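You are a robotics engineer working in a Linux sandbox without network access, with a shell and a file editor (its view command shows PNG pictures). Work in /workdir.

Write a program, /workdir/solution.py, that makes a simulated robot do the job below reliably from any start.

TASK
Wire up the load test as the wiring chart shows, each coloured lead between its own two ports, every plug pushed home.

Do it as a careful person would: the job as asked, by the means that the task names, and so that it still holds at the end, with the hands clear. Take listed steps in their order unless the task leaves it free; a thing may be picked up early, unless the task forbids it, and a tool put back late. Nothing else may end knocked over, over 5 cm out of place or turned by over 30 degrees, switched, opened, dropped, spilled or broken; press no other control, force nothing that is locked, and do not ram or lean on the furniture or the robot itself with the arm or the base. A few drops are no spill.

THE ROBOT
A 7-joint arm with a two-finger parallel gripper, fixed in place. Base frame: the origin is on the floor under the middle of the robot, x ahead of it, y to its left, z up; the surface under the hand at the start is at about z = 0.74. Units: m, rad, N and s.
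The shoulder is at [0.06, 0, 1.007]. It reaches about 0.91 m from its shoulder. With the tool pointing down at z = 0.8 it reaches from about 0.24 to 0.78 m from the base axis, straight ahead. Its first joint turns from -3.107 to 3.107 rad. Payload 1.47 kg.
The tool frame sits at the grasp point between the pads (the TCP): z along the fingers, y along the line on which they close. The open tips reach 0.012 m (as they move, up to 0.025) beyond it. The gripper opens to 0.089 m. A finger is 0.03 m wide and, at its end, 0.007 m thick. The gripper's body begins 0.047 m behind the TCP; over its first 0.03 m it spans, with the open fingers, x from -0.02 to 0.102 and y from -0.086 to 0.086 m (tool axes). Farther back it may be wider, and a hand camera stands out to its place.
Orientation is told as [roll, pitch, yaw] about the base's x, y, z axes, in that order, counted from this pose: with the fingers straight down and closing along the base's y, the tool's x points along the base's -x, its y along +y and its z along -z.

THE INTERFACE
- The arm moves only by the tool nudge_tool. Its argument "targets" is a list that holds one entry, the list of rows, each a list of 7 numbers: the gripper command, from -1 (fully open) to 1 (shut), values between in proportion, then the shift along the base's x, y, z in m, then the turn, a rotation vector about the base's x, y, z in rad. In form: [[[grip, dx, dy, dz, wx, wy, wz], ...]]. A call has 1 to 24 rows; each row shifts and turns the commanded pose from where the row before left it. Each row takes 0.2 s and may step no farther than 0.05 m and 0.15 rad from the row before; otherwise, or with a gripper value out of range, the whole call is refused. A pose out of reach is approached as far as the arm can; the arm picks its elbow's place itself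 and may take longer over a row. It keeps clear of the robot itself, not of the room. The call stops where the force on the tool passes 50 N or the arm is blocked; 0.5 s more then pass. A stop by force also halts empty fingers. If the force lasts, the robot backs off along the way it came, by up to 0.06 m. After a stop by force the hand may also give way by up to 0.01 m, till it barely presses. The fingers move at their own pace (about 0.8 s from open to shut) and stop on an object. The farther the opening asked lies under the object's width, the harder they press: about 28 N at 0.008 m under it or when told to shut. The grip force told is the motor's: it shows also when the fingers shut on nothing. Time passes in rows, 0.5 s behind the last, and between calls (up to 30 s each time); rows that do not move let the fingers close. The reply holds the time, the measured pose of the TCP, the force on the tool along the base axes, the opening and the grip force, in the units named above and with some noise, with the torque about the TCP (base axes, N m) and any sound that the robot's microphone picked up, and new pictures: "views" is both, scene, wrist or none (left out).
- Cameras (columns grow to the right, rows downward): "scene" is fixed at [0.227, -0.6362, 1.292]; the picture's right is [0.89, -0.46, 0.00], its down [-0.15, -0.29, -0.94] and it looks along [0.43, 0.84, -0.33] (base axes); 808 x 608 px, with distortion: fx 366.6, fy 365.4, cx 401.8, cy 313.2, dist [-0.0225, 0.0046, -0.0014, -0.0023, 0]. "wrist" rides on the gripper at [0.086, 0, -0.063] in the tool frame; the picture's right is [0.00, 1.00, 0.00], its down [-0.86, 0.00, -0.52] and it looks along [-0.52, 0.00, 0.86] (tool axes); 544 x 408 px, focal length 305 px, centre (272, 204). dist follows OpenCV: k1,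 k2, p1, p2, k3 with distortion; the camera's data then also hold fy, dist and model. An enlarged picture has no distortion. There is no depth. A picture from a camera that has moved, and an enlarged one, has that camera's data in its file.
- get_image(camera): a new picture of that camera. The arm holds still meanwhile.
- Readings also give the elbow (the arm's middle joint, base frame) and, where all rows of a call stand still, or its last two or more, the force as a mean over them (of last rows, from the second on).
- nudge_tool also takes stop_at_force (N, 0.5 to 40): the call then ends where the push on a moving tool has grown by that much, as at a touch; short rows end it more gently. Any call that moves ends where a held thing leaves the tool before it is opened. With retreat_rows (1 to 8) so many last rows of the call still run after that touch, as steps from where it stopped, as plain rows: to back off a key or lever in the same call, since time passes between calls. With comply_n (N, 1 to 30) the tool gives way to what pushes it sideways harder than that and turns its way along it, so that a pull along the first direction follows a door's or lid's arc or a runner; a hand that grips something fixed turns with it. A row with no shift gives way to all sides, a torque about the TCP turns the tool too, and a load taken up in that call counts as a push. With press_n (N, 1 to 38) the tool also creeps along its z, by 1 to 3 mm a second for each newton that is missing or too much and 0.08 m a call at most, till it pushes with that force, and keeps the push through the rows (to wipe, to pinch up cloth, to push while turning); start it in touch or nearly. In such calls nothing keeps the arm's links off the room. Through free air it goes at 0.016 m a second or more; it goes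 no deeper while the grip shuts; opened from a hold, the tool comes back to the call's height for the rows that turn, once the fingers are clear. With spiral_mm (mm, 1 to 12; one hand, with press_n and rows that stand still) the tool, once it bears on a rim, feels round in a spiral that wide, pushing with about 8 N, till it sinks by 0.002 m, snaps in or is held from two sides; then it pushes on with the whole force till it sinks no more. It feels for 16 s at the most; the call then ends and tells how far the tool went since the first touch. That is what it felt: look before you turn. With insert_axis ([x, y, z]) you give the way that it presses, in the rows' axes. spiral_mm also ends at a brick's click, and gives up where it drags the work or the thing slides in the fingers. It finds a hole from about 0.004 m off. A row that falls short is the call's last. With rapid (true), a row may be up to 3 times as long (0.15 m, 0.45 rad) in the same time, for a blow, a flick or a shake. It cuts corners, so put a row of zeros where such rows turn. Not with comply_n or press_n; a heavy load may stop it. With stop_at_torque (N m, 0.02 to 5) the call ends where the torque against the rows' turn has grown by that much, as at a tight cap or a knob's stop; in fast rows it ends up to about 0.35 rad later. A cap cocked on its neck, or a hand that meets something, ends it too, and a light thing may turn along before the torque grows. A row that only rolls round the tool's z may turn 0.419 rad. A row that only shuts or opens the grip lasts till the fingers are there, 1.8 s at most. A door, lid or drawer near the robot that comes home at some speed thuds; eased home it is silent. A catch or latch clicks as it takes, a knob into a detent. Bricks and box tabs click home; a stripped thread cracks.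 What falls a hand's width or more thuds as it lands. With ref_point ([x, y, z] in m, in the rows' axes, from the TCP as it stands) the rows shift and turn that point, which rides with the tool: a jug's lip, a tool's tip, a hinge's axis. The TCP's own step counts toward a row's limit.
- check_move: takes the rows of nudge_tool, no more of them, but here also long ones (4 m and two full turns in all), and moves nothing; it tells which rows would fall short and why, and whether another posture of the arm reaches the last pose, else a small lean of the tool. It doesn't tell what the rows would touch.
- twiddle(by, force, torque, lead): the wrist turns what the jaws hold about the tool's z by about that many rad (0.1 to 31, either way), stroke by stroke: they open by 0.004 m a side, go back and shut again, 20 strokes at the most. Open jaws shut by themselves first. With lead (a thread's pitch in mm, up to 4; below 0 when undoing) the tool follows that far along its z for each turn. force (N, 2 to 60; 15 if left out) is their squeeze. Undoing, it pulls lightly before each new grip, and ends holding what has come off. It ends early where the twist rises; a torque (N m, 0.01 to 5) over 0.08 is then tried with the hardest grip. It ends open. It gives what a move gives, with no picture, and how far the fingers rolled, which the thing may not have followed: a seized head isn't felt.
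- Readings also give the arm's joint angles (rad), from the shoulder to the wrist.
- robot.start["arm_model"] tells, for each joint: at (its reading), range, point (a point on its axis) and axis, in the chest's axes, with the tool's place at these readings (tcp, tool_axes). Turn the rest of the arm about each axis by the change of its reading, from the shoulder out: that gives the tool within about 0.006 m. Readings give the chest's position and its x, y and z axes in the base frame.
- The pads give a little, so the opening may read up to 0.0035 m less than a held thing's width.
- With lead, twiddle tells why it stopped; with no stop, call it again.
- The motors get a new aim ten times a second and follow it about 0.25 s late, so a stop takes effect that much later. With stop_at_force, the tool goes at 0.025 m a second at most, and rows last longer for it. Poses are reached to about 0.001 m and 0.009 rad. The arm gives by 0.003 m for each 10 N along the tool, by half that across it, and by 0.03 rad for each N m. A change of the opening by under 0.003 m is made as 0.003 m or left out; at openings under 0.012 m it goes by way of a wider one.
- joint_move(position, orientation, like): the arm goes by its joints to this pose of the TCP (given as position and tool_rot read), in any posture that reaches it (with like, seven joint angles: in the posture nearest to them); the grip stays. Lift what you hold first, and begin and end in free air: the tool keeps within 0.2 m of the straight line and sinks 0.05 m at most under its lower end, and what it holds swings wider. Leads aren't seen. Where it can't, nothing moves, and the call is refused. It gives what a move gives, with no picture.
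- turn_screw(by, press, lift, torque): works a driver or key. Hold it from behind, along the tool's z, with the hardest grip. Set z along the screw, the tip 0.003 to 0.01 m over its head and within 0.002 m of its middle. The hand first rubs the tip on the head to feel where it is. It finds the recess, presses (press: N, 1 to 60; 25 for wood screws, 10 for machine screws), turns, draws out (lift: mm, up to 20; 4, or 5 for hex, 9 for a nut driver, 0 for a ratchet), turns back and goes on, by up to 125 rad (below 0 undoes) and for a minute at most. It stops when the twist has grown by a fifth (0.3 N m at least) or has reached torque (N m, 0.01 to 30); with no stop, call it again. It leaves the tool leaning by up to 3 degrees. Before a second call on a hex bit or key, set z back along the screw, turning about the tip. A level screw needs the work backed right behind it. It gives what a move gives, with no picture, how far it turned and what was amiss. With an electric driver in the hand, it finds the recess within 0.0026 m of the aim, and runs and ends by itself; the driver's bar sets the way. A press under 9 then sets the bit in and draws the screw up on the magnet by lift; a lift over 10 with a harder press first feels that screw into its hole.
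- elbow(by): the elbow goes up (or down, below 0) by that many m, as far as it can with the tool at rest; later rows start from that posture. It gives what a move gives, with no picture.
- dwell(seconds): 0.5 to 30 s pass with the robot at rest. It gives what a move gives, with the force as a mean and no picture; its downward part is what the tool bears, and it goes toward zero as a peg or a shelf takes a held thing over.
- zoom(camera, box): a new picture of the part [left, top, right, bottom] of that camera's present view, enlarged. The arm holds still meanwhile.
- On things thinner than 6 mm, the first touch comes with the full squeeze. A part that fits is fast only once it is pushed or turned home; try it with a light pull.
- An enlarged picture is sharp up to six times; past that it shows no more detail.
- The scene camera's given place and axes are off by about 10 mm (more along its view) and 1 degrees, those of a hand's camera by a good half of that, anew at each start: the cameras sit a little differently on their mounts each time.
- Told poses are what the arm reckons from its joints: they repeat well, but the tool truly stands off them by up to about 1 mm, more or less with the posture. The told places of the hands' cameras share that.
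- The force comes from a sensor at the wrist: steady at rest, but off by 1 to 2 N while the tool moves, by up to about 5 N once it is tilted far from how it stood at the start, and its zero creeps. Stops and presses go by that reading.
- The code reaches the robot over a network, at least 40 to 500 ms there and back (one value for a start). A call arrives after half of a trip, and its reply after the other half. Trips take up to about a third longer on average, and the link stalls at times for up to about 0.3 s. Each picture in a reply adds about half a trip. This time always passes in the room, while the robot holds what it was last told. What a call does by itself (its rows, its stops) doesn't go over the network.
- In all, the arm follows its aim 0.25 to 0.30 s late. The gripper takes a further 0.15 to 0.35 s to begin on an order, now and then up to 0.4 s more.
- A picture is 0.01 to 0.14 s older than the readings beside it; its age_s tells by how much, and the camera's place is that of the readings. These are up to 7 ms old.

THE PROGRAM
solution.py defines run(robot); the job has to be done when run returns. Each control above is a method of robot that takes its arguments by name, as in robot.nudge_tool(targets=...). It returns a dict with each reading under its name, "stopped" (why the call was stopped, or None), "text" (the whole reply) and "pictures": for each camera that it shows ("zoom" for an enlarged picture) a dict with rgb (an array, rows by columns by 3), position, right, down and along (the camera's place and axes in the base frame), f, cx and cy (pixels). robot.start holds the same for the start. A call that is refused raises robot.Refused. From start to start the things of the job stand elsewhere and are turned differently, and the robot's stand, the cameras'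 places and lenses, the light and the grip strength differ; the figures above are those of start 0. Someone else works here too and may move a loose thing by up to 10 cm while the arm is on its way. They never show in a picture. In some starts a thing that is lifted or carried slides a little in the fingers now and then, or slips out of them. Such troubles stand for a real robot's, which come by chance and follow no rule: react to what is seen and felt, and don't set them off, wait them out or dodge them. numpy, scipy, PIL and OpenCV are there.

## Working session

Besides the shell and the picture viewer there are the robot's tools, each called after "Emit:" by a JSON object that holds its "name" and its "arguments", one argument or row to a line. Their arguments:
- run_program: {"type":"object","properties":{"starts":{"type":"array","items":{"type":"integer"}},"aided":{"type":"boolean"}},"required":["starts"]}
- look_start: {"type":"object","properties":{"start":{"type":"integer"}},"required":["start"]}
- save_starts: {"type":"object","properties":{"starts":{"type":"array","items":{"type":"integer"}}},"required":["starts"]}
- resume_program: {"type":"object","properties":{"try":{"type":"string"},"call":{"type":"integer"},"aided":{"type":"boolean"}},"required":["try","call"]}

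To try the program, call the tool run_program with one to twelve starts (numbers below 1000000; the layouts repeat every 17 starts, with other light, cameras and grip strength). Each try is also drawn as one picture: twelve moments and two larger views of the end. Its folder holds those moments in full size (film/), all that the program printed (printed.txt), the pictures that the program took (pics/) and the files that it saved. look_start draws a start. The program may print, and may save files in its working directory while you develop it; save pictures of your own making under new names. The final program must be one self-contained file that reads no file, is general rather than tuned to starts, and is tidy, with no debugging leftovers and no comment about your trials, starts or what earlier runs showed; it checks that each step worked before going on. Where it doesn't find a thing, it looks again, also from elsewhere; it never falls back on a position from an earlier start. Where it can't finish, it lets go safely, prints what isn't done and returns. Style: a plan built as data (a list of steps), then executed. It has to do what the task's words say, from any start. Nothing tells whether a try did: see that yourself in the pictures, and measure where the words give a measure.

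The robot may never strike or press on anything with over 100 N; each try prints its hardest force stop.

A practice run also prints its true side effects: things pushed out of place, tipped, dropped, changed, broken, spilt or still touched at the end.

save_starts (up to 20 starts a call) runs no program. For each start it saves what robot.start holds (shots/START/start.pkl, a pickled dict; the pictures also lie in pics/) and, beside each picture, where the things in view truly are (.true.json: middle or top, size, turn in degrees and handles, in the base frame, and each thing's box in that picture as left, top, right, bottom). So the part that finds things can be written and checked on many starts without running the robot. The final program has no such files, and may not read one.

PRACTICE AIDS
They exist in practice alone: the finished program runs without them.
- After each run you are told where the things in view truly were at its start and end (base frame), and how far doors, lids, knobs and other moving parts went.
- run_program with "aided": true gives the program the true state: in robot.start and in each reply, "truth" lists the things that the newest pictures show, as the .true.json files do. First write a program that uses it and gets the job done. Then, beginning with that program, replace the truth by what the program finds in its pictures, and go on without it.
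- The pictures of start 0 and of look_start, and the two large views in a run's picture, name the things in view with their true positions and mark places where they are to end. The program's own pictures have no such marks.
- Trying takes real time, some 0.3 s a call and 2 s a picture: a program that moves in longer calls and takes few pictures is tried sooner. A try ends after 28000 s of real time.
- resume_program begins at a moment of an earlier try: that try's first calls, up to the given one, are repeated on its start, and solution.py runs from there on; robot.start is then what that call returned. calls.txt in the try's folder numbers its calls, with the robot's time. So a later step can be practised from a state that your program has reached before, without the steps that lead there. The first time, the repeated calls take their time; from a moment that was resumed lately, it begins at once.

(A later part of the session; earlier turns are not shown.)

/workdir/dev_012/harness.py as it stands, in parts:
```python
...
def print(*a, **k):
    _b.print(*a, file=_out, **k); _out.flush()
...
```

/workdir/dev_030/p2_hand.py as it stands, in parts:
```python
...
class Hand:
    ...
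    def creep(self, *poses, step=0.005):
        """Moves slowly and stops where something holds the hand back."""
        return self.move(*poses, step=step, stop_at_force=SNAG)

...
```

```bash
cd /workdir && cat runs/038_start100/printed.txt | head -16
```

```text
clock: 1284.0
position: [0.1493, 0.5249, 0.7789]
tool_rot: [-0.003, -0.053, 1.113]
contact_force: [0.2, -0.9, -0.1]
torque: [0.13, 0.03, 0.01]
opening: 0.0125
finger_force: 27.7
joint angles: [2.075, 0.585, -0.703, 2.012, 0.557, 0.689, 3.06]
elbow: [-0.005, 0.1869, 1.2288]
out of reach, approached as far as the arm can: row 15 (row 15: the arm would meet the robot's body; short by 0.002 m and 0.105 rad)
joints allow a turn about the tool's z of: [0.0, -6.283]
chest position: [-0.0001, -0.0, 1.0071]
chest axes: [[1.0, 0.0001, 0.0], [-0.0001, 1.0, 0.0], [0.0, 0.0, 1.0]]
```

```bash
cd /workdir && python - <<'E'
L=[l.split() for l in open('runs/031_start100/calls.txt') if l[0].isdigit()]
T=[(int(n),float(t),nm) for n,t,_,nm in L]
code = dict(dwell='', get_image='I', zoom='Z', joint_move='J', check_move='c', elbow='e')
s='';
for i in range(1,len(T)):
    n,t,nm=T[i]
    if n<44: continue
    if nm=='check_move': s+=f'\n{n}c '
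    elif nm=='nudge_tool': s+='%d '%round(10*(t-T[i-1][1]))
    else: s+=code[nm]+(' ' if code[nm] else '')
import re
for l in s.split('\n'):
    print(re.sub(r' I (\d+) I (\d+) I (\d+) I J (\d+) I (\d+) I',r' S(\1,\2,\3,\4,\5)',l))
E
```

```text
17 I 19 I J 23 
52c I 12 I 30 18 9 13 9 37 55 17 Z 47 Z 14 9 11 13 13 14 12 14 13 13 13 13 13 11 17 21 25 13 15 43 13 Z 23 S(17,19,28,23,18) J 21 
115c I 20 I 30 17 9 23 9 37 53 Z 46 Z 14 9 11 13 13 13 13 13 13 14 13 13 11 13 21 25 15 15 43 14 Z 31 S(17,21,21,17,25) J 21 
176c I 12 I 30 20 9 15 8 37 19 Z 46 Z 14 9 11 13 13 13 13 13 13 13 13 14 11 18 21 26 13 13 45 13 Z 25 S(18,18,21,16,17) 92 
236c I 13 I 30 19 8 14 8 38 55 56 9 Z 48 Z 14 9 11 13 13 13 13 13 13 13 13 11 13 21 25 15 15 45 14 Z 31 S(16,19,21,19,17) J 21 
298c I 12 I 29 17 9 17 9 37 27 Z 46 Z 14 9 11 13 13 13 13 13 13 13 13 13 11 13 21 25 15 15 44 13 Z 21 S(17,19,20,19,16) 93 
358c I 13 I 29 19 9 15 10 37 43 Z 46 Z 14 9 11 13 14 13 13 13 13 13 13 13 13 13 13 21 25 13 15 45 15 Z 19 S(17,19,20,17,25) J 21 
420c I 13 I 32 18 9 15 9 37 55 53 Z 46 Z 14 9 11 13 13 13 13 13 13 14 12 14 13 13 10 20 21 25 15 15 45 13 Z 29 S(17,18,21,16,17) 101 
483c I 12 I 31 19 9 15 9 37 55 24 Z 47 Z 14 9 11 13 13 14 12 14 13 13 13 13 11 22 21 26 15 15 45 15 Z 11 J 19 S(17,18,21,16,18) 92 
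546c I 12 I 29 18 9 13 9 37 42 Z 46 Z 14 9 11 13 13 13 13 13 13 13 13 13 13 11 17 21 25 15 15 46 14 Z 26 S(18,18,20,25,25) J 21 
608c I 12 I 32 19 9 15 9 37 55 49 Z 46 Z 14 9 11 13 13 13 13 13 13 13 13 13 13 12 12 21 25 14 15 43 14 Z 15 S(17,18,21,18,17) 81 
670c 27 19 9 16 29 21 22 9 13 19 33 15 15 43 25 S(19,19,21,15,18) 90 
705c 29 17 9 13 35 21 22 9 13 21 33 15 15 43 9 J 20 S(17,20,21,15,25) J 29 
743c 13 
745c 27 21 9 13 37 11 34 9 18 16 10 12 10 10 9 9 9 15 9 9 9 9 9 9 17 9 9 9 9 9 9 9 9 9 9 9 9 10 J 21 S(25,19,21,18,18) J 29 
806c I 13 I 32 18 9 15 9 37 29 Z 45 Z 13 9 11 13 13 13 14 13 13 13 13 13 11 13 21 25 13 16 43 14 Z 17 S(24,21,21,17,19) J 34 
867c 23 J 22 
871c I 20 I 11 19 12 15 15 43 27 S(16,27,21,24,18) J 28 
904c 27 22 9 13 23 21 24 10 12 19 34 15 15 45 29 S(16,20,21,15,17) 76 
939c I 12 I 11 19 11 15 15 45 9 J 21 S(18,26,20,17,26) 82 
973c I 12 I 10 20 10 16 15 45 9 J 20 S(17,19,22,15,18) 76 
1007c 27 16 10 20 21 19 9 13 20 26 15 15 43 10 J 21 S(17,20,20,17,24) 83 
1043c I 12 I 11 19 11 15 17 43 9 J 23 S(16,18,21,15,25) 78 
1077c I 13 I 20 18 12 15 15 45 9 J 19 S(17,20,21,17,19) J 18 
1112c 27 17 9 14 15 19 31 15 15 43 23 
1124c 29 22 11 15 23 21 20 10 25 19 35 15 15 45 31 S(17,20,20,17,16) 78 
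1159c I 12 I 31 15 9 9 21 19 9 25 13 9 37 27 12 38 19 9 13 19 33 15 15 45 9 J 20 S(18,20,20,15,17) 78 
1209c I 15 I 11 19 14 15 17 43 9 J 19 S(17,18,20,15,16) J 29 
1244c 28 23 9 15 27 23 27 8 13 20 34 14 15 43 33 S(17,18,20,16,24) 79 
1279c I 12 I 29 16 9 11 21 16 9 17 22 21 9 37 16 8 39 22 16 37 16 9 13 19 33 15 17 43 9 J 27 S(25,27,20,23,16) J 21 
1334c I 20 I 13 19 11 15 15 43 27 S(25,27,21,23,17) J 20 
1367c 27 23 9 13 13 19 33 15 17 44 19 
1379c 27 22 9 15 41 21 22 10 23 19 34 13 16 53 31 S(25,26,20,23,25) 84 
1414c I 13 I 31 20 9 9 21 14 8 10 25 20 9 9 31 16 9 9 31 19 9 9 10 18 23 15 15 43 10 J 19 S(17,18,21,15,18) 67 
1468c I 12 I 12 19 11 15 15 45 9 J 19 S(19,19,20,16,24) 73 
1502c 36 15 9 14 27 23 17 10 22 19 31 15 16 42 10 J 19 S(16,27,21,17,24) 78 
1539c I 13 I 31 19 9 13 9 37 55 53 Z 45 Z 14 9 11 13 13 13 14 13 13 13 13 13 11 17 21 25 15 16 43 13 Z 19 Z 13 Z 15 Z 13 Z 13 Z 15 Z 13 Z 13 Z 13 Z 12 Z 11 J 32 Z 21 Z 10 J 
```

```bash
cd /workdir && cat runs/0[12]*/out.txt runs/03*/out.txt 2>/dev/null | grep -o 'ez=[0-9.]* .*' | cut -d' ' -f2- | sed 's/[0-9.]\+/N/g' | cut -c1-200 | sort | uniq -c | sort -rn | head -30
```

```text
  21768 
   4647  mean force: [-N, -N, N]
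   2640  mean force: [-N, -N, -N]
   2549  mean force: [-N, N, N]
   1944  mean force: [-N, N, -N]
   1797  mean force: [N, N, N]
   1737  mean force: [N, -N, N]
   1475  mean force: [N, -N, -N]
   1274  mean force: [N, N, -N]
   1222 stopped in row N: the force on the tool changed by as much as was asked; the commanded pose now lies on the row's line, as far along as the tool got
    866  stops so far: N, the hardest at N N
    517  mean force: [-N, -N, N] heard: snap
    384  mean force: [-N, -N, N] stops so far: N, the hardest at N N
    161  out of reach, approached as far as the arm can: row N (row N: the arm would meet the robot's body; short by N m and N rad)
    117  stops so far: N
    112  mean force: [-N, N, N] heard: snap
    102  mean force: [-N, N, -N] stops so far: N, the hardest at N N
     86  mean force: [-N, -N, -N] stops so far: N, the hardest at N N
     85  out of reach, approached as far as the arm can: row N
     68  mean force: [N, N, -N] stops so far: N, the hardest at N N
     67 stopped in row N: the force on the tool changed by as much as was asked; the commanded pose now lies on the row's line, as far along as the tool got stops so far: N, the hardest at N N
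     58  out of reach, approached as far as the arm can: row N (row N: joint N at its end (N is at the shoulder); short by N m and N rad)
     54  mean force: [-N, -N, -N] stops so far: N
     22  mean force: [-N, N, N] stops so far: N, the hardest at N N
     21  mean force: [-N, -N, N] stops so far: N
     19  mean force: [N, -N, N] stops so far: N, the hardest at N N
     13  mean force: [-N, -N, N] heard: snap stops so far: N, the hardest at N N
     12  mean force: [N, N, N] stops so far: N, the hardest at N N
     10 stopped in row N: the force on the tool passed its limit at N N (the readings are from after the stop); the commanded pose is now the measured one stops so far: N, the hardest at N N
     10 stopped in row N: the force on the tool changed by as much as was asked; the commanded pose now lies on the row's line, as far along as the tool got stops so far: N
```

Emit:
{"name": "resume_program", "arguments": {
  "try": "031_start100",
  "call": 1295
}}

```text
start 100: the program ran to its end; ended at 2243 s after 0 calls; force stops 0; side effects: wj black lead is still touched; wj green lead is still touched; picture: runs/039_start100/film.png
truly, at the start (base frame, m): red lead middle [0.185, 0.326, 0.742]; red plug middle [0.229, 0.461, 0.746], turned -32.0 degrees; red plug middle [0.287, 0.425, 0.746], turned -32.0 degrees; yellow lead middle [0.12, 0.394, 0.742]; yellow plug middle [0.124, 0.537, 0.746], turned -15.0 degrees; yellow plug middle [0.19, 0.518, 0.746], turned -15.0 degrees; black lead middle [0.385, 0.181, 0.742]; black plug middle [0.445, 0.309, 0.746], turned -39.0 degrees; black plug middle [0.498, 0.267, 0.746], turned -39.0 degrees; green lead middle [0.292, 0.369, 0.742]; green plug middle [0.345, 0.507, 0.746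], turned -63.0 degrees; green plug middle [0.377, 0.447, 0.746], turned -63.0 degrees; orange lead middle [0.581, -0.032, 0.742]; orange plug middle [0.633, 0.1, 0.746], turned -35.0 degrees; orange plug middle [0.688, 0.061, 0.746], turned -35.0 degrees; blue lead middle [0.455, 0.117, 0.742]
truly, at the end (base frame, m): red lead middle [0.212, 0.531, 0.761]; red plug middle [0.337, 0.571, 0.786], turned -45.0 degrees; red plug middle [0.235, 0.674, 0.786], turned -45.0 degrees; yellow lead middle [0.284, 0.456, 0.761]; yellow plug middle [0.27, 0.638, 0.786], turned -45.0 degrees; yellow plug middle [0.461, 0.446, 0.786], turned -45.0 degrees; black lead middle [0.414, 0.274, 0.747]; black plug middle [0.417, 0.354, 0.746], turned -42.0 degrees; black plug middle [0.491, 0.417, 0.786], turned -45.0 degrees; green lead middle [0.388, 0.352, 0.762]; green plug middle [0.401, 0.507, 0.786], turned -45.0 degrees; green plug middle [0.521, 0.387, 0.786], turned -45.0 degrees; orange lead middle [0.54, 0.211, 0.771]; orange plug middle [0.551, 0.357, 0.786], turned 136.0 degrees; orange plug middle [0.67, 0.239, 0.786], turned -45.0 degrees; blue lead middle [0.541, 0.187, 0.764]
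clock: 2242.5
position: [0.4285, 0.3666, 0.7677]
tool_rot: [0.002, -0.138, 0.867]
contact_force: [-0.1, -0.1, 0.7]
torque: [0.01, 0.02, 0.01]
opening: 0.02
finger_force: 0.1
joint angles: [0.265, 0.476, 0.497, 2.161, -0.459, 0.457, -2.906]
elbow: [0.223, 0.0699, 1.2458]
joints allow a turn about the tool's z of: [6.283, -0.524]
chest position: [-0.0001, -0.0, 1.0071]
chest axes: [[1.0, 0.0, 0.0], [0.0, 1.0, 0.0], [0.0, 0.0, 1.0]]
```

```bash
cd /workdir && cat runs/039_start100/printed.txt | grep -v ^chest; sed -n 1279,1313p runs/031_start100/calls.txt | awk '{printf "%s:%.1f ", $1, $2-p; p=$2}'; grep -h 'passed its limit' runs/0*/out.txt | cut -c1-150,240-330 | head -20
```

```text
clock: 2242.5
position: [0.4285, 0.3666, 0.7677]
tool_rot: [0.002, -0.138, 0.867]
contact_force: [-0.1, -0.1, 0.7]
torque: [0.01, 0.02, 0.01]
opening: 0.02
finger_force: 0.1
joint angles: [0.265, 0.476, 0.497, 2.161, -0.459, 0.457, -2.906]
elbow: [0.223, 0.0699, 1.2458]
joints allow a turn about the tool's z of: [6.283, -0.524]
1279:2222.1 1280:1.1 1281:0.1 1282:1.2 1283:1.2 1284:0.1 1285:2.9 1286:1.6 1287:0.9 1288:1.1 1289:2.1 1290:1.6 1291:0.9 1292:1.7 1293:2.2 1294:2.1 1295:0.9 1296:3.7 1297:1.6 1298:0.8 1299:3.9 1300:2.2 1301:1.6 1302:3.7 1303:1.6 1304:0.9 1305:1.3 1306:1.9 1307:3.3 1308:1.5 1309:1.7 1310:4.3 1311:0.9 1312:7.1 1313:2.7    [269] t=374.8 nudge [ 0.   0.  75.5]  -> [0.3232, 0.5087, 0.7827] [-0.003, -0.058, 0.777] F[1.3, -0.1, -2.0] o0.0122 g27.5 q7=-2.653 ez=1.2269 stop the stop); the commanded pose is now the measured one stops so far: 1, the hardest at 53 N
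   [372] t=479.6 nudge [-69.7 208.5  -2.4]  -> [0.5067, 0.0821, 0.833] [-0.045, -0.127, 0.044] F[5.1, -10.8, -5.0] o0.0127 g27.9 q7=-2.431 ez=1.271 ster the stop); the commanded pose is now the measured one stops so far: 1, the hardest at 56
   [376] t=483.4 nudge [ 12.9 117.5   6.3]  -> [0.5609, 0.1019, 0.7814] [-0.15, -0.105, -0.187] F[-3.5, -13.2, 3.7] o0.0125 g28.3 q7=-2.086 ez=1.2311 fter the stop); the commanded pose is now the measured one stops so far: 3, the hardest at 
   [1115] t=1778.4 nudge [-260.5  179.7  124.2]  -> [0.1992, 0.5052, 0.9323] [0.035, 0.066, 1.548] F[-6.7, 1.5, 4.0] o0.0889 g0.1 q7=2.946 ez=1.2751 ster the stop); the commanded pose is now the measured one stops so far: 1, the hardest at 6
   [548] t=1035.2 nudge [-72.2  25.6 142. ]  -> [0.1744, 0.6088, 0.8683] [-0.147, 0.082, 0.714] F[12.0, -0.8, -0.1] o0.0856 g0.0 q7=-2.4 ez=1.185 stop the stop); the commanded pose is now the measured one stops so far: 1, the hardest at 61 N
   [550] t=1038.8 joint  {'position': [0.07879138736999647, 0.35950922625255494, 1.007], 'orientation': [0.0, -0.15, 1.068574295644936], 'like': [1.512, 0.667] F[5.9, 7.4, -11.3] o0.0876 g0.1 q7=-2.349 ez=1.192 the force on the tool passed i
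   [551] t=1040.8 nudge [-86.4  74.1 117.6]  -> [0.1734, 0.5998, 0.8839] [-0.269, 0.164, 0.653] F[13.4, -0.3, -3.4] o0.0859 g0.0 q7=-2.354 ez=1.1501 ster the stop); the commanded pose is now the measured one stops so far: 4, the hardest at 6
   [554] t=1045.3 nudge [-19.1 -84.6 123.5]  -> [0.183, 0.5513, 0.8768] [-0.267, 0.203, 0.609] F[7.0, 9.4, -9.5] o0.0883 g0.0 q7=-2.339 ez=1.1991 stop the stop); the commanded pose is now the measured one stops so far: 5, the hardest at 72 N
   [555] t=1046.9 nudge [ 0.   0.  93.2]  -> [0.2007, 0.5487, 0.9048] [-0.356, 0.18, 0.524] F[1.0, -0.2, -7.2] o0.0888 g0.0 q7=-2.271 ez=1.1878 stoppehe stop); the commanded pose is now the measured one stops so far: 6, the hardest at 72 N
   [1012] t=1852.6 nudge [-183.6  139.3  134.8]  -> [0.2208, 0.5051, 0.9108] [0.043, -0.077, 0.611] F[-0.6, -1.7, -0.9] o0.0889 g0.1 q7=-2.449 ez=1.28 after the stop); the commanded pose is now the measured one stops so far: 1, the hardest a
   [659] t=1172.3 nudge [-12.2   2.2  -5.2]  -> [0.586, 0.2198, 0.8095] [-0.001, -0.033, 0.0] F[1.9, 0.6, -2.9] o0.0124 g27.6 q7=-2.595 ez=1.236 stoppthe stop); the commanded pose is now the measured one stops so far: 1, the hardest at 50 N
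   [857] t=1393.8 nudge [ 155.  -135.6  133.7]  -> [0.4099, 0.2516, 0.896] [-0.059, -0.08, 1.675] F[23.6, 7.1, -16.3] o0.072 g0.0 q7=2.028 ez=1.304 ster the stop); the commanded pose is now the measured one stops so far: 1, the hardest at 61
   [858] t=1394.8 nudge [ 0.  0. 74.]  -> [0.4224, 0.2548, 0.9269] [-0.114, -0.105, 1.679] F[21.0, 9.3, -9.6] o0.0727 g0.1 q7=2.019 ez=1.304 stopped istop); the commanded pose is now the measured one stops so far: 2, the hardest at 74 N
   [859] t=1396.0 joint  {'position': [0.410486043275029, 0.08221638200148705, 1.007], 'orientation': [0.0, -0.15, 0.6804121891624626], 'like': [0.2305, 1.459] F[21.6, 20.4, -19.9] o0.0655 g0.0 q7=2.173 ez=1.3049 the force on the tool passed
   [860] t=1397.1 nudge [ 123.1 -115.5   63.3]  -> [0.4547, 0.2216, 0.9348] [-0.119, -0.154, 1.295] F[11.1, 15.6, -13.8] o0.0772 g0.0 q7=2.321 ez=1.30 after the stop); the commanded pose is now the measured one stops so far: 4, the hardest a
   [864] t=1401.1 joint  {'position': [0.3694576355955232, 0.18394556741500565, 1.007], 'orientation': [0.0, -0.15, 0.9863011074507309], 'like': [0.534, 0.798] F[-2.0, 0.5, 3.1] o0.0823 g0.0 q7=2.927 ez=1.294 the force on the tool passed its
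   [973] t=1751.5 nudge [0. 0. 0.]  -> [0.1709, 0.5447, 0.7772] [0.016, -0.048, -0.022] F[-1.9, 0.0, 5.6] o0.0111 g0.0 q7=-1.737 ez=1.2328 stopped in op); the commanded pose is now the measured one mean force: [0.42, -0.8, 3.9] stops so far:
```

Emit:
{"name": "resume_program", "arguments": {
  "try": "031_start100",
  "call": 1448
}}

```text
start 100: the program ran to its end; ended at 2529 s after 0 calls; force stops 0; side effects: none; picture: runs/040_start100/film.png
truly, at the start (base frame, m): red lead middle [0.185, 0.326, 0.742]; red plug middle [0.229, 0.461, 0.746], turned -32.0 degrees; red plug middle [0.287, 0.425, 0.746], turned -32.0 degrees; yellow lead middle [0.12, 0.394, 0.742]; yellow plug middle [0.124, 0.537, 0.746], turned -15.0 degrees; yellow plug middle [0.19, 0.518, 0.746], turned -15.0 degrees; black lead middle [0.385, 0.181, 0.742]; black plug middle [0.445, 0.309, 0.746], turned -39.0 degrees; black plug middle [0.498, 0.267, 0.746], turned -39.0 degrees; green lead middle [0.292, 0.369, 0.742]; green plug middle [0.345, 0.507, 0.746], turned -63.0 degrees; green plug middle [0.377, 0.447, 0.746], turned -63.0 degrees; orange lead middle [0.581, -0.032, 0.742]; orange plug middle [0.633, 0.1, 0.746], turned -35.0 degrees; orange plug middle [0.688, 0.061, 0.746], turned -35.0 degrees; blue lead middle [0.455, 0.117, 0.742]
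truly, at the end (base frame, m): red lead middle [0.212, 0.531, 0.761]; red plug middle [0.337, 0.571, 0.786], turned -45.0 degrees; red plug middle [0.235, 0.674, 0.786], turned -45.0 degrees; yellow lead middle [0.284, 0.457, 0.76]; yellow plug middle [0.27, 0.638, 0.786], turned -45.0 degrees; yellow plug middle [0.461, 0.446, 0.786], turned -45.0 degrees; black lead middle [0.38, 0.302, 0.748]; black plug middle [0.29, 0.417, 0.747], turned -13.0 degrees; black plug middle [0.491, 0.417, 0.786], turned -45.0 degrees; green lead middle [0.392, 0.347, 0.762]; green plug middle [0.401, 0.507, 0.786], turned -45.0 degrees; green plug middle [0.521, 0.387, 0.786], turned -45.0 degrees; orange lead middle [0.54, 0.211, 0.771]; orange plug middle [0.551, 0.357, 0.786], turned 136.0 degrees; orange plug middle [0.67, 0.239, 0.786], turned -45.0 degrees; blue lead middle [0.541, 0.187, 0.764]
clock: 2529.1
position: [0.6258, 0.046, 0.9946]
tool_rot: [0.002, 0.103, 0.783]
contact_force: [0.9, -0.5, 0.2]
torque: [0.05, 0.11, -0.01]
opening: 0.0888
finger_force: 0.1
joint angles: [-0.072, 0.401, 0.229, 1.429, -0.152, 1.407, 2.532]
elbow: [0.222, -0.0001, 1.2568]
joints allow a turn about the tool's z of: [0.524, -5.934]
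chest position: [-0.0, -0.0, 1.0071]
chest axes: [[1.0, 0.0, 0.0], [0.0, 1.0, 0.0], [0.0, 0.0, 1.0]]
```

```bash
cd /workdir && cat runs/040_start100/printed.txt | grep -v ^chest; sed -n 1365,1450p runs/031_start100/calls.txt | awk '{printf "%s:%.1f%s ", $1, $2-p, ($4=="nudge_tool"?"":substr($4,1,1)); p=$2}'
```

```text
clock: 2529.1
position: [0.6258, 0.046, 0.9946]
tool_rot: [0.002, 0.103, 0.783]
contact_force: [0.9, -0.5, 0.2]
torque: [0.05, 0.11, -0.01]
opening: 0.0888
finger_force: 0.1
joint angles: [-0.072, 0.401, 0.229, 1.429, -0.152, 1.407, 2.532]
elbow: [0.222, -0.0001, 1.2568]
joints allow a turn about the tool's z of: [0.524, -5.934]
1365:2382.4j 1366:2.0 1367:0.2c 1368:2.7 1369:2.3 1370:0.9 1371:1.3 1372:1.3 1373:1.9 1374:3.3 1375:1.5 1376:1.7 1377:4.4 1378:1.9 1379:0.2c 1380:2.7 1381:2.2 1382:0.9 1383:1.5 1384:4.1 1385:2.1 1386:2.2 1387:1.0 1388:2.3 1389:1.9 1390:3.4 1391:1.3 1392:1.6 1393:5.3 1394:3.1 1395:1.1d 1396:0.2g 1397:2.5 1398:1.1d 1399:0.2g 1400:2.6 1401:1.1d 1402:0.2g 1403:2.0 1404:1.2d 1405:0.1g 1406:7.3j 1407:2.3 1408:1.2d 1409:0.1g 1410:2.5 1411:1.1d 1412:0.1g 1413:8.4 1414:0.2c 1415:1.1d 1416:0.2g 1417:1.3 1418:1.1d 1419:0.2g 1420:3.1 1421:2.0 1422:0.9 1423:0.9 1424:2.1 1425:1.4 1426:0.8 1427:1.0 1428:2.5 1429:2.0 1430:0.9 1431:0.9 1432:3.1 1433:1.6 1434:0.9 1435:0.9 1436:3.1 1437:1.9 1438:0.9 1439:0.9 1440:1.0 1441:1.8 1442:2.3 1443:1.5 1444:1.5 1445:4.3 1446:1.0 1447:6.6j 1448:1.9 1449:1.2d 1450:0.1g 
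```

Emit:
{"name": "resume_program", "arguments": {
  "try": "031_start100",
  "call": 1519
}}

```text
start 100: the program ran to its end; ended at 2658 s after 0 calls; force stops 0; side effects: none; picture: runs/041_start100/film.png
truly, at the start (base frame, m): red lead middle [0.185, 0.326, 0.742]; red plug middle [0.229, 0.461, 0.746], turned -32.0 degrees; red plug middle [0.287, 0.425, 0.746], turned -32.0 degrees; yellow lead middle [0.12, 0.394, 0.742]; yellow plug middle [0.124, 0.537, 0.746], turned -15.0 degrees; yellow plug middle [0.19, 0.518, 0.746], turned -15.0 degrees; black lead middle [0.385, 0.181, 0.742]; black plug middle [0.445, 0.309, 0.746], turned -39.0 degrees; black plug middle [0.498, 0.267, 0.746], turned -39.0 degrees; green lead middle [0.292, 0.369, 0.742]; green plug middle [0.345, 0.507, 0.746], turned -63.0 degrees; green plug middle [0.377, 0.447, 0.746], turned -63.0 degrees; orange lead middle [0.581, -0.032, 0.742]; orange plug middle [0.633, 0.1, 0.746], turned -35.0 degrees; orange plug middle [0.688, 0.061, 0.746], turned -35.0 degrees; blue lead middle [0.455, 0.117, 0.742]
truly, at the end (base frame, m): red lead middle [0.212, 0.531, 0.761]; red plug middle [0.337, 0.571, 0.786], turned -45.0 degrees; red plug middle [0.235, 0.674, 0.786], turned -45.0 degrees; yellow lead middle [0.285, 0.457, 0.76]; yellow plug middle [0.27, 0.638, 0.786], turned -45.0 degrees; yellow plug middle [0.461, 0.446, 0.786], turned -45.0 degrees; black lead middle [0.389, 0.301, 0.748]; black plug middle [0.293, 0.418, 0.747], turned 0.0 degrees; black plug middle [0.491, 0.417, 0.786], turned -45.0 degrees; green lead middle [0.399, 0.345, 0.763]; green plug middle [0.401, 0.507, 0.786], turned -45.0 degrees; green plug middle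 [0.521, 0.387, 0.786], turned -45.0 degrees; orange lead middle [0.54, 0.211, 0.771]; orange plug middle [0.551, 0.357, 0.786], turned 136.0 degrees; orange plug middle [0.67, 0.239, 0.786], turned -45.0 degrees; blue lead middle [0.541, 0.187, 0.764]
clock: 2658.2
position: [0.6259, 0.0461, 0.9948]
tool_rot: [-0.002, 0.098, 0.785]
contact_force: [0.1, 0.0, 0.1]
torque: [-0.03, -0.01, -0.02]
opening: 0.0888
finger_force: 0.1
joint angles: [-0.08, 0.398, 0.241, 1.438, -0.154, 1.398, 2.534]
elbow: [0.221, -0.0011, 1.2568]
joints allow a turn about the tool's z of: [0.524, -5.934]
chest position: [-0.0001, 0.0001, 1.0071]
chest axes: [[1.0, 0.0, 0.0], [0.0, 1.0, -0.0001], [0.0, 0.0001, 1.0]]
```

```bash
cd /workdir && cat runs/041_start100/printed.txt | grep -v ^chest; sed -n 1494,1578p runs/031_start100/calls.txt | awk '{printf "%s:%.1f%s ", $1, $2-p, ($4=="nudge_tool"?"":substr($4,1,1)); p=$2}'
```

```text
clock: 2658.2
position: [0.6259, 0.0461, 0.9948]
tool_rot: [-0.002, 0.098, 0.785]
contact_force: [0.1, 0.0, 0.1]
torque: [-0.03, -0.01, -0.02]
opening: 0.0888
finger_force: 0.1
joint angles: [-0.08, 0.398, 0.241, 1.438, -0.154, 1.398, 2.534]
elbow: [0.221, -0.0011, 1.2568]
joints allow a turn about the tool's z of: [0.524, -5.934]
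1494:2610.2j 1495:1.6 1496:1.1d 1497:0.2g 1498:2.4 1499:1.2d 1500:0.1g 1501:7.3 1502:0.1c 1503:3.6 1504:1.5 1505:0.9 1506:1.4 1507:2.7 1508:2.3 1509:1.7 1510:1.0 1511:2.2 1512:1.9 1513:3.1 1514:1.5 1515:1.6 1516:4.2 1517:1.0 1518:7.0j 1519:1.9 1520:1.1d 1521:0.2g 1522:1.6 1523:1.2d 1524:0.1g 1525:2.7 1526:1.1d 1527:0.1g 1528:2.1 1529:1.1d 1530:0.2g 1531:7.2j 1532:1.7 1533:1.1d 1534:0.2g 1535:2.4 1536:1.2d 1537:0.1g 1538:7.8 1539:0.2c 1540:1.1d 1541:0.2g 1542:1.3 1543:1.1d 1544:0.2g 1545:3.1 1546:1.9 1547:0.9 1548:1.3 1549:0.9 1550:3.7 1551:5.5 1552:5.3 1553:1.1d 1554:0.2z 1555:4.5 1556:1.2d 1557:0.1z 1558:1.4 1559:0.9 1560:1.1 1561:1.3 1562:1.3 1563:1.3 1564:1.4 1565:1.3 1566:1.3 1567:1.3 1568:1.3 1569:1.3 1570:1.1 1571:1.7 1572:2.1 1573:2.5 1574:1.5 1575:1.6 1576:4.3 1577:1.3 1578:1.2d 
```

Emit:
{"name": "resume_program", "arguments": {
  "try": "031_start100",
  "call": 1619
}}

```text
start 100: the program ran to its end; ended at 2802 s after 0 calls; force stops 0; side effects: none; picture: runs/042_start100/film.png
truly, at the start (base frame, m): red lead middle [0.185, 0.326, 0.742]; red plug middle [0.229, 0.461, 0.746], turned -32.0 degrees; red plug middle [0.287, 0.425, 0.746], turned -32.0 degrees; yellow lead middle [0.12, 0.394, 0.742]; yellow plug middle [0.124, 0.537, 0.746], turned -15.0 degrees; yellow plug middle [0.19, 0.518, 0.746], turned -15.0 degrees; black lead middle [0.385, 0.181, 0.742]; black plug middle [0.445, 0.309, 0.746], turned -39.0 degrees; black plug middle [0.498, 0.267, 0.746], turned -39.0 degrees; green lead middle [0.292, 0.369, 0.742]; green plug middle [0.345, 0.507, 0.746], turned -63.0 degrees; green plug middle [0.377, 0.447, 0.746], turned -63.0 degrees; orange lead middle [0.581, -0.032, 0.742]; orange plug middle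 [0.633, 0.1, 0.746], turned -35.0 degrees; orange plug middle [0.688, 0.061, 0.746], turned -35.0 degrees; blue lead middle [0.455, 0.117, 0.742]
truly, at the end (base frame, m): red lead middle [0.212, 0.531, 0.761]; red plug middle [0.337, 0.571, 0.786], turned -45.0 degrees; red plug middle [0.235, 0.674, 0.786], turned -45.0 degrees; yellow lead middle [0.285, 0.457, 0.76]; yellow plug middle [0.27, 0.638, 0.786], turned -45.0 degrees; yellow plug middle [0.461, 0.446, 0.786], turned -45.0 degrees; black lead middle [0.389, 0.301, 0.748]; black plug middle [0.293, 0.418, 0.747], turned 0.0 degrees; black plug middle [0.491, 0.417, 0.786], turned -45.0 degrees; green lead middle [0.399, 0.346, 0.762]; green plug middle [0.401, 0.507, 0.786], turned -45.0 degrees; green plug middle [0.521, 0.387, 0.786], turned -45.0 degrees; orange lead middle [0.54, 0.211, 0.771]; orange plug middle [0.551, 0.357, 0.786], turned 136.0 degrees; orange plug middle [0.67, 0.239, 0.786], turned -45.0 degrees; blue lead middle [0.541, 0.187, 0.764]
clock: 2801.4
position: [0.4022, 0.1101, 1.0066]
tool_rot: [0.0, -0.152, 0.762]
contact_force: [-0.1, -0.3, -0.2]
torque: [0.04, 0.0, 0.0]
opening: 0.0888
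finger_force: 0.1
joint angles: [0.161, -0.51, 0.093, 2.436, 0.134, 1.086, 2.569]
elbow: [-0.037, -0.0111, 1.2878]
chest position: [-0.0001, -0.0, 1.0071]
chest axes: [[1.0, 0.0, 0.0], [0.0, 1.0, 0.0], [0.0, 0.0, 1.0]]
```

```bash
cd /workdir && cat runs/042_start100/printed.txt | grep -v ^chest; sed -n 1577,1620p runs/031_start100/calls.txt | awk '{printf "%s:%.1f%s ", $1, $2-p, ($4=="nudge_tool"?"":substr($4,1,1)); p=$2}'; grep -l 'stops so far' runs/0*/out.txt; grep -l 'stops so far' runs/0*/printed.txt
```

```text
clock: 2801.4
position: [0.4022, 0.1101, 1.0066]
tool_rot: [0.0, -0.152, 0.762]
contact_force: [-0.1, -0.3, -0.2]
torque: [0.04, 0.0, 0.0]
opening: 0.0888
finger_force: 0.1
joint angles: [0.161, -0.51, 0.093, 2.436, 0.134, 1.086, 2.569]
elbow: [-0.037, -0.0111, 1.2878]
1577:2762.0 1578:1.2d 1579:0.1z 1580:1.9 1581:1.1d 1582:0.2z 1583:1.3 1584:1.1d 1585:0.1z 1586:1.5 1587:1.1d 1588:0.2z 1589:1.3 1590:1.1d 1591:0.1z 1592:1.3 1593:1.2d 1594:0.1z 1595:1.5 1596:1.1d 1597:0.2z 1598:1.3 1599:1.2d 1600:0.1z 1601:1.3 1602:1.1d 1603:0.2z 1604:1.3 1605:1.1d 1606:0.2z 1607:1.2 1608:1.2d 1609:0.1z 1610:1.1 1611:7.1j 1612:3.2 1613:1.1d 1614:0.2z 1615:2.1 1616:1.1d 1617:0.2z 1618:1.0 1619:2.8j runs/008_start3/out.txt
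runs/008_start5/out.txt
runs/016_start45/out.txt
runs/025_start55/out.txt
runs/025_start60/out.txt
runs/025_start61/out.txt
runs/025_start62/out.txt
runs/025_start64/out.txt
runs/028_start77/out.txt
```

```bash
cd /workdir && for r in 028_start77 025_start55 025_start60 025_start61 025_start62 025_start64; do echo == $r; grep -m1 -B7 -A2 'passed its limit' runs/$r/out.txt | sed 's/stopped in row \([0-9]*\): the force on the tool/ROW\1/; s/; the commanded pose.*got//; s/(the readings.*measured one//; s/stop_at_force/saf/; s/mean force: \[[^]]*\]//' | cut -c1-215; done
```

```text
== 028_start77
   [968] t=1744.0 nudge [  40.   187.5 -185.9]  -> [0.1736, 0.54, 0.8205] [-0.003, -0.048, -0.028] F[-0.6, -0.4, 0.1] o0.0201 g0.0 q7=-1.726 ez=1.2481 
   [969] check_move  every row is in reach
>> landed 34.7
   [970] t=1746.9 nudge [ -0.8   0.5 -48.9] {'saf': 9.0} -> [0.1733, 0.5408, 0.7727] [0.003, -0.054, -0.026] F[-0.1, -1.2, 2.9] o0.0201 g0.3 q7=-1.733 ez=1.2319 
   [971] t=1748.8 nudge [ -0.5  -0.3 -10.1] {'saf': 6.0} -> [0.1734, 0.5414, 0.7713] [0.005, -0.061, -0.028] F[-0.1, -0.7, 3.1] o0.0201 g0.2 q7=-1.723 ez=1.231 ROW6 changed by as much as was asked
   [972] t=1749.7 nudge [0.  0.  0.5]  -> [0.1734, 0.541, 0.7713] [0.001, -0.051, -0.028] F[0.6, -0.3, 2.7] o0.0201 g0.1 q7=-1.733 ez=1.2312 
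>> touch 5.7
   [973] t=1751.5 nudge [0. 0. 0.]  -> [0.1709, 0.5447, 0.7772] [0.016, -0.048, -0.022] F[-1.9, 0.0, 5.6] o0.0111 g0.0 q7=-1.737 ez=1.2328 ROW1 passed its limit at 50 N   stops so far: 1, the hardest at 50 N
   [974] t=1756.8 nudge [ 94.9 -15.9   0.4] {'saf': 7.0} -> [0.2658, 0.5267, 0.7762] [-0.005, -0.056, 0.777] F[-0.5, -0.2, 0.4] o0.0 g22.3 q7=-2.658 ez=1.2299  stops so far: 1, the hardest at 50 N
   [975] t=1759.3 nudge [ 0.   0.  -2.6] {'saf': 7.0} -> [0.2663, 0.5272, 0.7736] [-0.005, -0.058, 0.777] F[-0.5, -0.4, 0.2] o0.0 g22.7 q7=-2.651 ez=1.229  stops so far: 1, the hardest at 50 N
== 025_start55
   [542] t=1022.4 nudge [-0.6  0.3 -8.9] {'saf': 4.0} -> [0.1503, 0.62, 0.766] [0.001, -0.051, 0.791] F[2.2, -0.2, 1.4] o0.0124 g27.4 q7=-2.449 ez=1.1871 
   [543] t=1023.5 nudge [0.  0.  0.5]  -> [0.1501, 0.6189, 0.766] [0.001, -0.051, 0.791] F[2.3, 0.5, -0.1] o0.0124 g28.0 q7=-2.449 ez=1.1879 
>> touch -2.2
   [544] t=1024.9 nudge [0. 0. 0.]  -> [0.1511, 0.6199, 0.7663] [0.002, -0.052, 0.787] F[2.4, 0.2, 0.5] o0.0199 g0.0 q7=-2.447 ez=1.1867  
   [545] t=1027.0 nudge [ 0.  0. 30.] {'saf': 7.0} -> [0.1494, 0.6194, 0.7953] [0.002, -0.051, 0.791] F[0.6, 0.2, -0.7] o0.0199 g0.0 q7=-2.447 ez=1.199 
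   [546] t=1030.6 nudge [ 0.   0.  64.7] {'saf': 7.0} -> [0.1518, 0.6189, 0.8596] [-0.002, -0.054, 0.789] F[3.3, 0.9, -3.2] o0.0196 g0.0 q7=-2.445 ez=1.2201 
   [547] t=1033.5 nudge [0. 0. 0.]  -> [0.1657, 0.6149, 0.853] [-0.025, -0.058, 0.777] F[14.1, -2.4, -8.2] o0.0864 g0.0 q7=-2.442 ez=1.218  
   [548] t=1035.2 nudge [-72.2  25.6 142. ]  -> [0.1744, 0.6088, 0.8683] [-0.147, 0.082, 0.714] F[12.0, -0.8, -0.1] o0.0856 g0.0 q7=-2.4 ez=1.185 ROW5 passed its limit at 61 N  stops so far: 1, the hardest at 61 N
   [549] t=1037.2 nudge [  0.    0.  101.7]  -> [0.1832, 0.5935, 0.88] [-0.274, 0.161, 0.663] F[5.6, 2.0, -10.0] o0.0864 g0.1 q7=-2.374 ez=1.159 stopped in row 3: the arm was blocked; the commanded pose is now the m
   [550] t=1038.8 joint  {'position': [0.07879138736999647, 0.35950922625255494, 1.007], 'orientation': [0.0, -0.15, 1.068574295644936], 'like': [1.518574295644936, -0.3, 0.0, 2.2, 0.0, 1.0, -2.7]} -> [0.1799, 0.566
== 025_start60
   [1006] t=1841.4 nudge [-0.2 -0.1 -9.6] {'saf': 4.0} -> [0.2106, 0.5008, 0.7707] [-0.002, -0.047, 0.578] F[0.5, 0.8, 1.2] o0.0127 g27.9 q7=-2.339 ez=1.2469 ROW5 changed by as much as was asked
   [1007] t=1842.4 nudge [0.  0.  0.5]  -> [0.2107, 0.5008, 0.7707] [-0.002, -0.047, 0.576] F[0.4, 1.0, 1.2] o0.0127 g27.4 q7=-2.339 ez=1.247 
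>> touch 2.9
   [1008] t=1843.8 nudge [0. 0. 0.]  -> [0.2103, 0.5005, 0.771] [-0.002, -0.047, 0.578] F[-0.1, 0.4, 0.6] o0.0195 g0.0 q7=-2.337 ez=1.2479  
   [1009] t=1845.7 nudge [ 0.  0. 30.] {'saf': 7.0} -> [0.2098, 0.5001, 0.8015] [0.0, -0.047, 0.576] F[-0.5, -0.1, 0.4] o0.0195 g0.2 q7=-2.346 ez=1.2588 
   [1010] t=1848.9 nudge [ 0.   0.  58.5] {'saf': 7.0} -> [0.211, 0.5001, 0.8604] [0.0, -0.049, 0.578] F[0.4, 0.2, -0.2] o0.0195 g0.0 q7=-2.367 ez=1.2741 
   [1011] t=1851.3 nudge [0. 0. 0.]  -> [0.2119, 0.5013, 0.8598] [0.007, -0.054, 0.583] F[2.8, 3.9, -2.3] o0.0879 g0.0 q7=-2.372 ez=1.275  
   [1012] t=1852.6 nudge [-183.6  139.3  134.8]  -> [0.2208, 0.5051, 0.9108] [0.043, -0.077, 0.611] F[-0.6, -1.7, -0.9] o0.0889 g0.1 q7=-2.449 ez=1.284 ROW4 passed its limit at 65 N  stops so far: 1, the hardest at 
   [1013] t=1854.3 nudge [ 0.   0.  59.2]  -> [0.221, 0.5059, 0.9707] [0.03, -0.075, 0.597] F[-0.2, -0.4, 0.4] o0.0889 g0.0 q7=-2.435 ez=1.2891  stops so far: 1, the hardest at 65 N
   [1014] t=1856.0 joint  {'position': [0.04222607564120556, 0.3595609650850435, 1.007], 'orientation': [0.0, -0.15, 1.1701884191032115], 'like': [1.6201884191032114, -0.3, 0.0, 2.2, 0.0, 1.0, -2.7]} -> [0.0419, 0.3
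== 025_start61
>> push d 10.2 r -0.1 u 0.6  F 16.7 r 1.3 u 4.8 
   [656] t=1168.6 nudge [ 3.5 -0.3  1. ]  -> [0.581, 0.22, 0.8103] [-0.007, -0.017, 0.0] F[-22.0, -3.2, 5.0] o0.0128 g27.9 q7=-2.599 ez=1.2359  
>> push d 10.8 r -0.2 u 0.5  F 21.0 r 2.2 u 5.3 
   [657] t=1170.0 nudge [ 3.5 -0.4  1.1]  -> [0.5831, 0.2197, 0.8101] [-0.007, -0.009, 0.005] F[-23.3, -2.8, 4.3] o0.0128 g27.8 q7=-2.608 ez=1.234  
>> push d 12.8 r -0.1 u -0.0  F 23.2 r 2.4 u 5.0 
   [658] t=1171.4 nudge [ 3.5 -0.5  1. ]  -> [0.5858, 0.2199, 0.8096] [-0.007, -0.026, 0.003] F[-31.1, -3.3, 0.1] o0.0128 g27.7 q7=-2.599 ez=1.2341   heard: snap
>> push d 15.8 r -0.2 u 0.1  F 26.3 r 1.8 u 3.7 snap
   [659] t=1172.3 nudge [-12.2   2.2  -5.2]  -> [0.586, 0.2198, 0.8095] [-0.001, -0.033, 0.0] F[1.9, 0.6, -2.9] o0.0124 g27.6 q7=-2.595 ez=1.236 ROW1 passed its limit at 50 N  stops so far: 1, the hardest at 50 N
>> pushed True 15.8
   [660] t=1173.8 nudge [0. 0. 0.]  -> [0.5861, 0.2197, 0.8097] [-0.003, -0.03, 0.0] F[-0.6, -0.4, 0.0] o0.0204 g0.0 q7=-2.597 ez=1.235   stops so far: 1, the hardest at 50 N
== 025_start62
   [851] t=1379.1 nudge [-0.1  0.5 -8.6] {'saf': 4.0} -> [0.3853, 0.2483, 0.7656] [0.0, -0.049, 1.658] F[1.8, 1.0, 0.7] o0.0029 g27.7 q7=2.061 ez=1.284 
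   [852] t=1379.9 nudge [0.  0.  0.5]  -> [0.3853, 0.2484, 0.7656] [0.0, -0.049, 1.658] F[2.2, 0.8, 1.1] o0.0029 g28.3 q7=2.061 ez=1.284 
>> touch -1.7
   [853] t=1381.2 nudge [0. 0. 0.]  -> [0.3864, 0.249, 0.766] [-0.003, -0.049, 1.66] F[3.9, 2.0, 0.2] o0.0196 g0.0 q7=2.061 ez=1.284  
   [854] t=1383.0 nudge [ 0.  0. 30.] {'saf': 7.0} -> [0.3857, 0.2487, 0.7955] [-0.003, -0.049, 1.66] F[3.0, 1.3, -0.6] o0.0196 g0.1 q7=2.063 ez=1.2931 
   [855] t=1386.2 nudge [ 0.   0.  64.5] {'saf': 7.0} -> [0.3866, 0.2486, 0.8596] [-0.007, -0.053, 1.662] F[6.6, 3.0, -2.9] o0.0196 g0.1 q7=2.063 ez=1.3021 
   [856] t=1392.7 nudge [0. 0. 0.]  -> [0.3995, 0.2516, 0.8604] [-0.032, -0.068, 1.667] F[28.6, 9.3, -11.4] o0.084 g0.0 q7=2.044 ez=1.302  
   [857] t=1393.8 nudge [ 155.  -135.6  133.7]  -> [0.4099, 0.2516, 0.896] [-0.059, -0.08, 1.675] F[23.6, 7.1, -16.3] o0.072 g0.0 q7=2.028 ez=1.304 ROW3 passed its limit at 61 N  stops so far: 1, the hardest at 61 N
   [858] t=1394.8 nudge [ 0.  0. 74.]  -> [0.4224, 0.2548, 0.9269] [-0.114, -0.105, 1.679] F[21.0, 9.3, -9.6] o0.0727 g0.1 q7=2.019 ez=1.304 ROW2 passed its limit at 74 N  stops so far: 2, the hardest at 74 N
   [859] t=1396.0 joint  {'position': [0.410486043275029, 0.08221638200148705, 1.007], 'orientation': [0.0, -0.15, 0.6804121891624626], 'like': [0.2304121891624626, -0.3, 0.0, 2.2, 0.0, 1.0, 2.7]} -> [0.4314, 0.2315
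== 025_start64
```

```bash
cd /workdir && python - <<'E'
import numpy as np
def T(r): 
    L=[l.split() for l in open(f'runs/{r}/calls.txt') if l[0].isdigit()]
    return np.diff([0]+[float(l[1]) for l in L]),[l[3] for l in L]
a,n=T('031_start100'); b,_=T('042_start100')
print(len(a),len(b))
print(' '.join(f'{i+1}{n[i][0]}:{a[i]:.1f}/{b[i]:.1f}' for i in range(min(len(a),len(b))) if abs(a[i]-b[i])>0.45))
E
```

```text
1619 1619
1519n:1.9/-3.6 1531j:7.2/8.0 1535n:2.4/1.7 1538n:7.8/7.1 1552n:5.3/4.5 1612n:3.2/2.3 1615n:2.1/1.3
```

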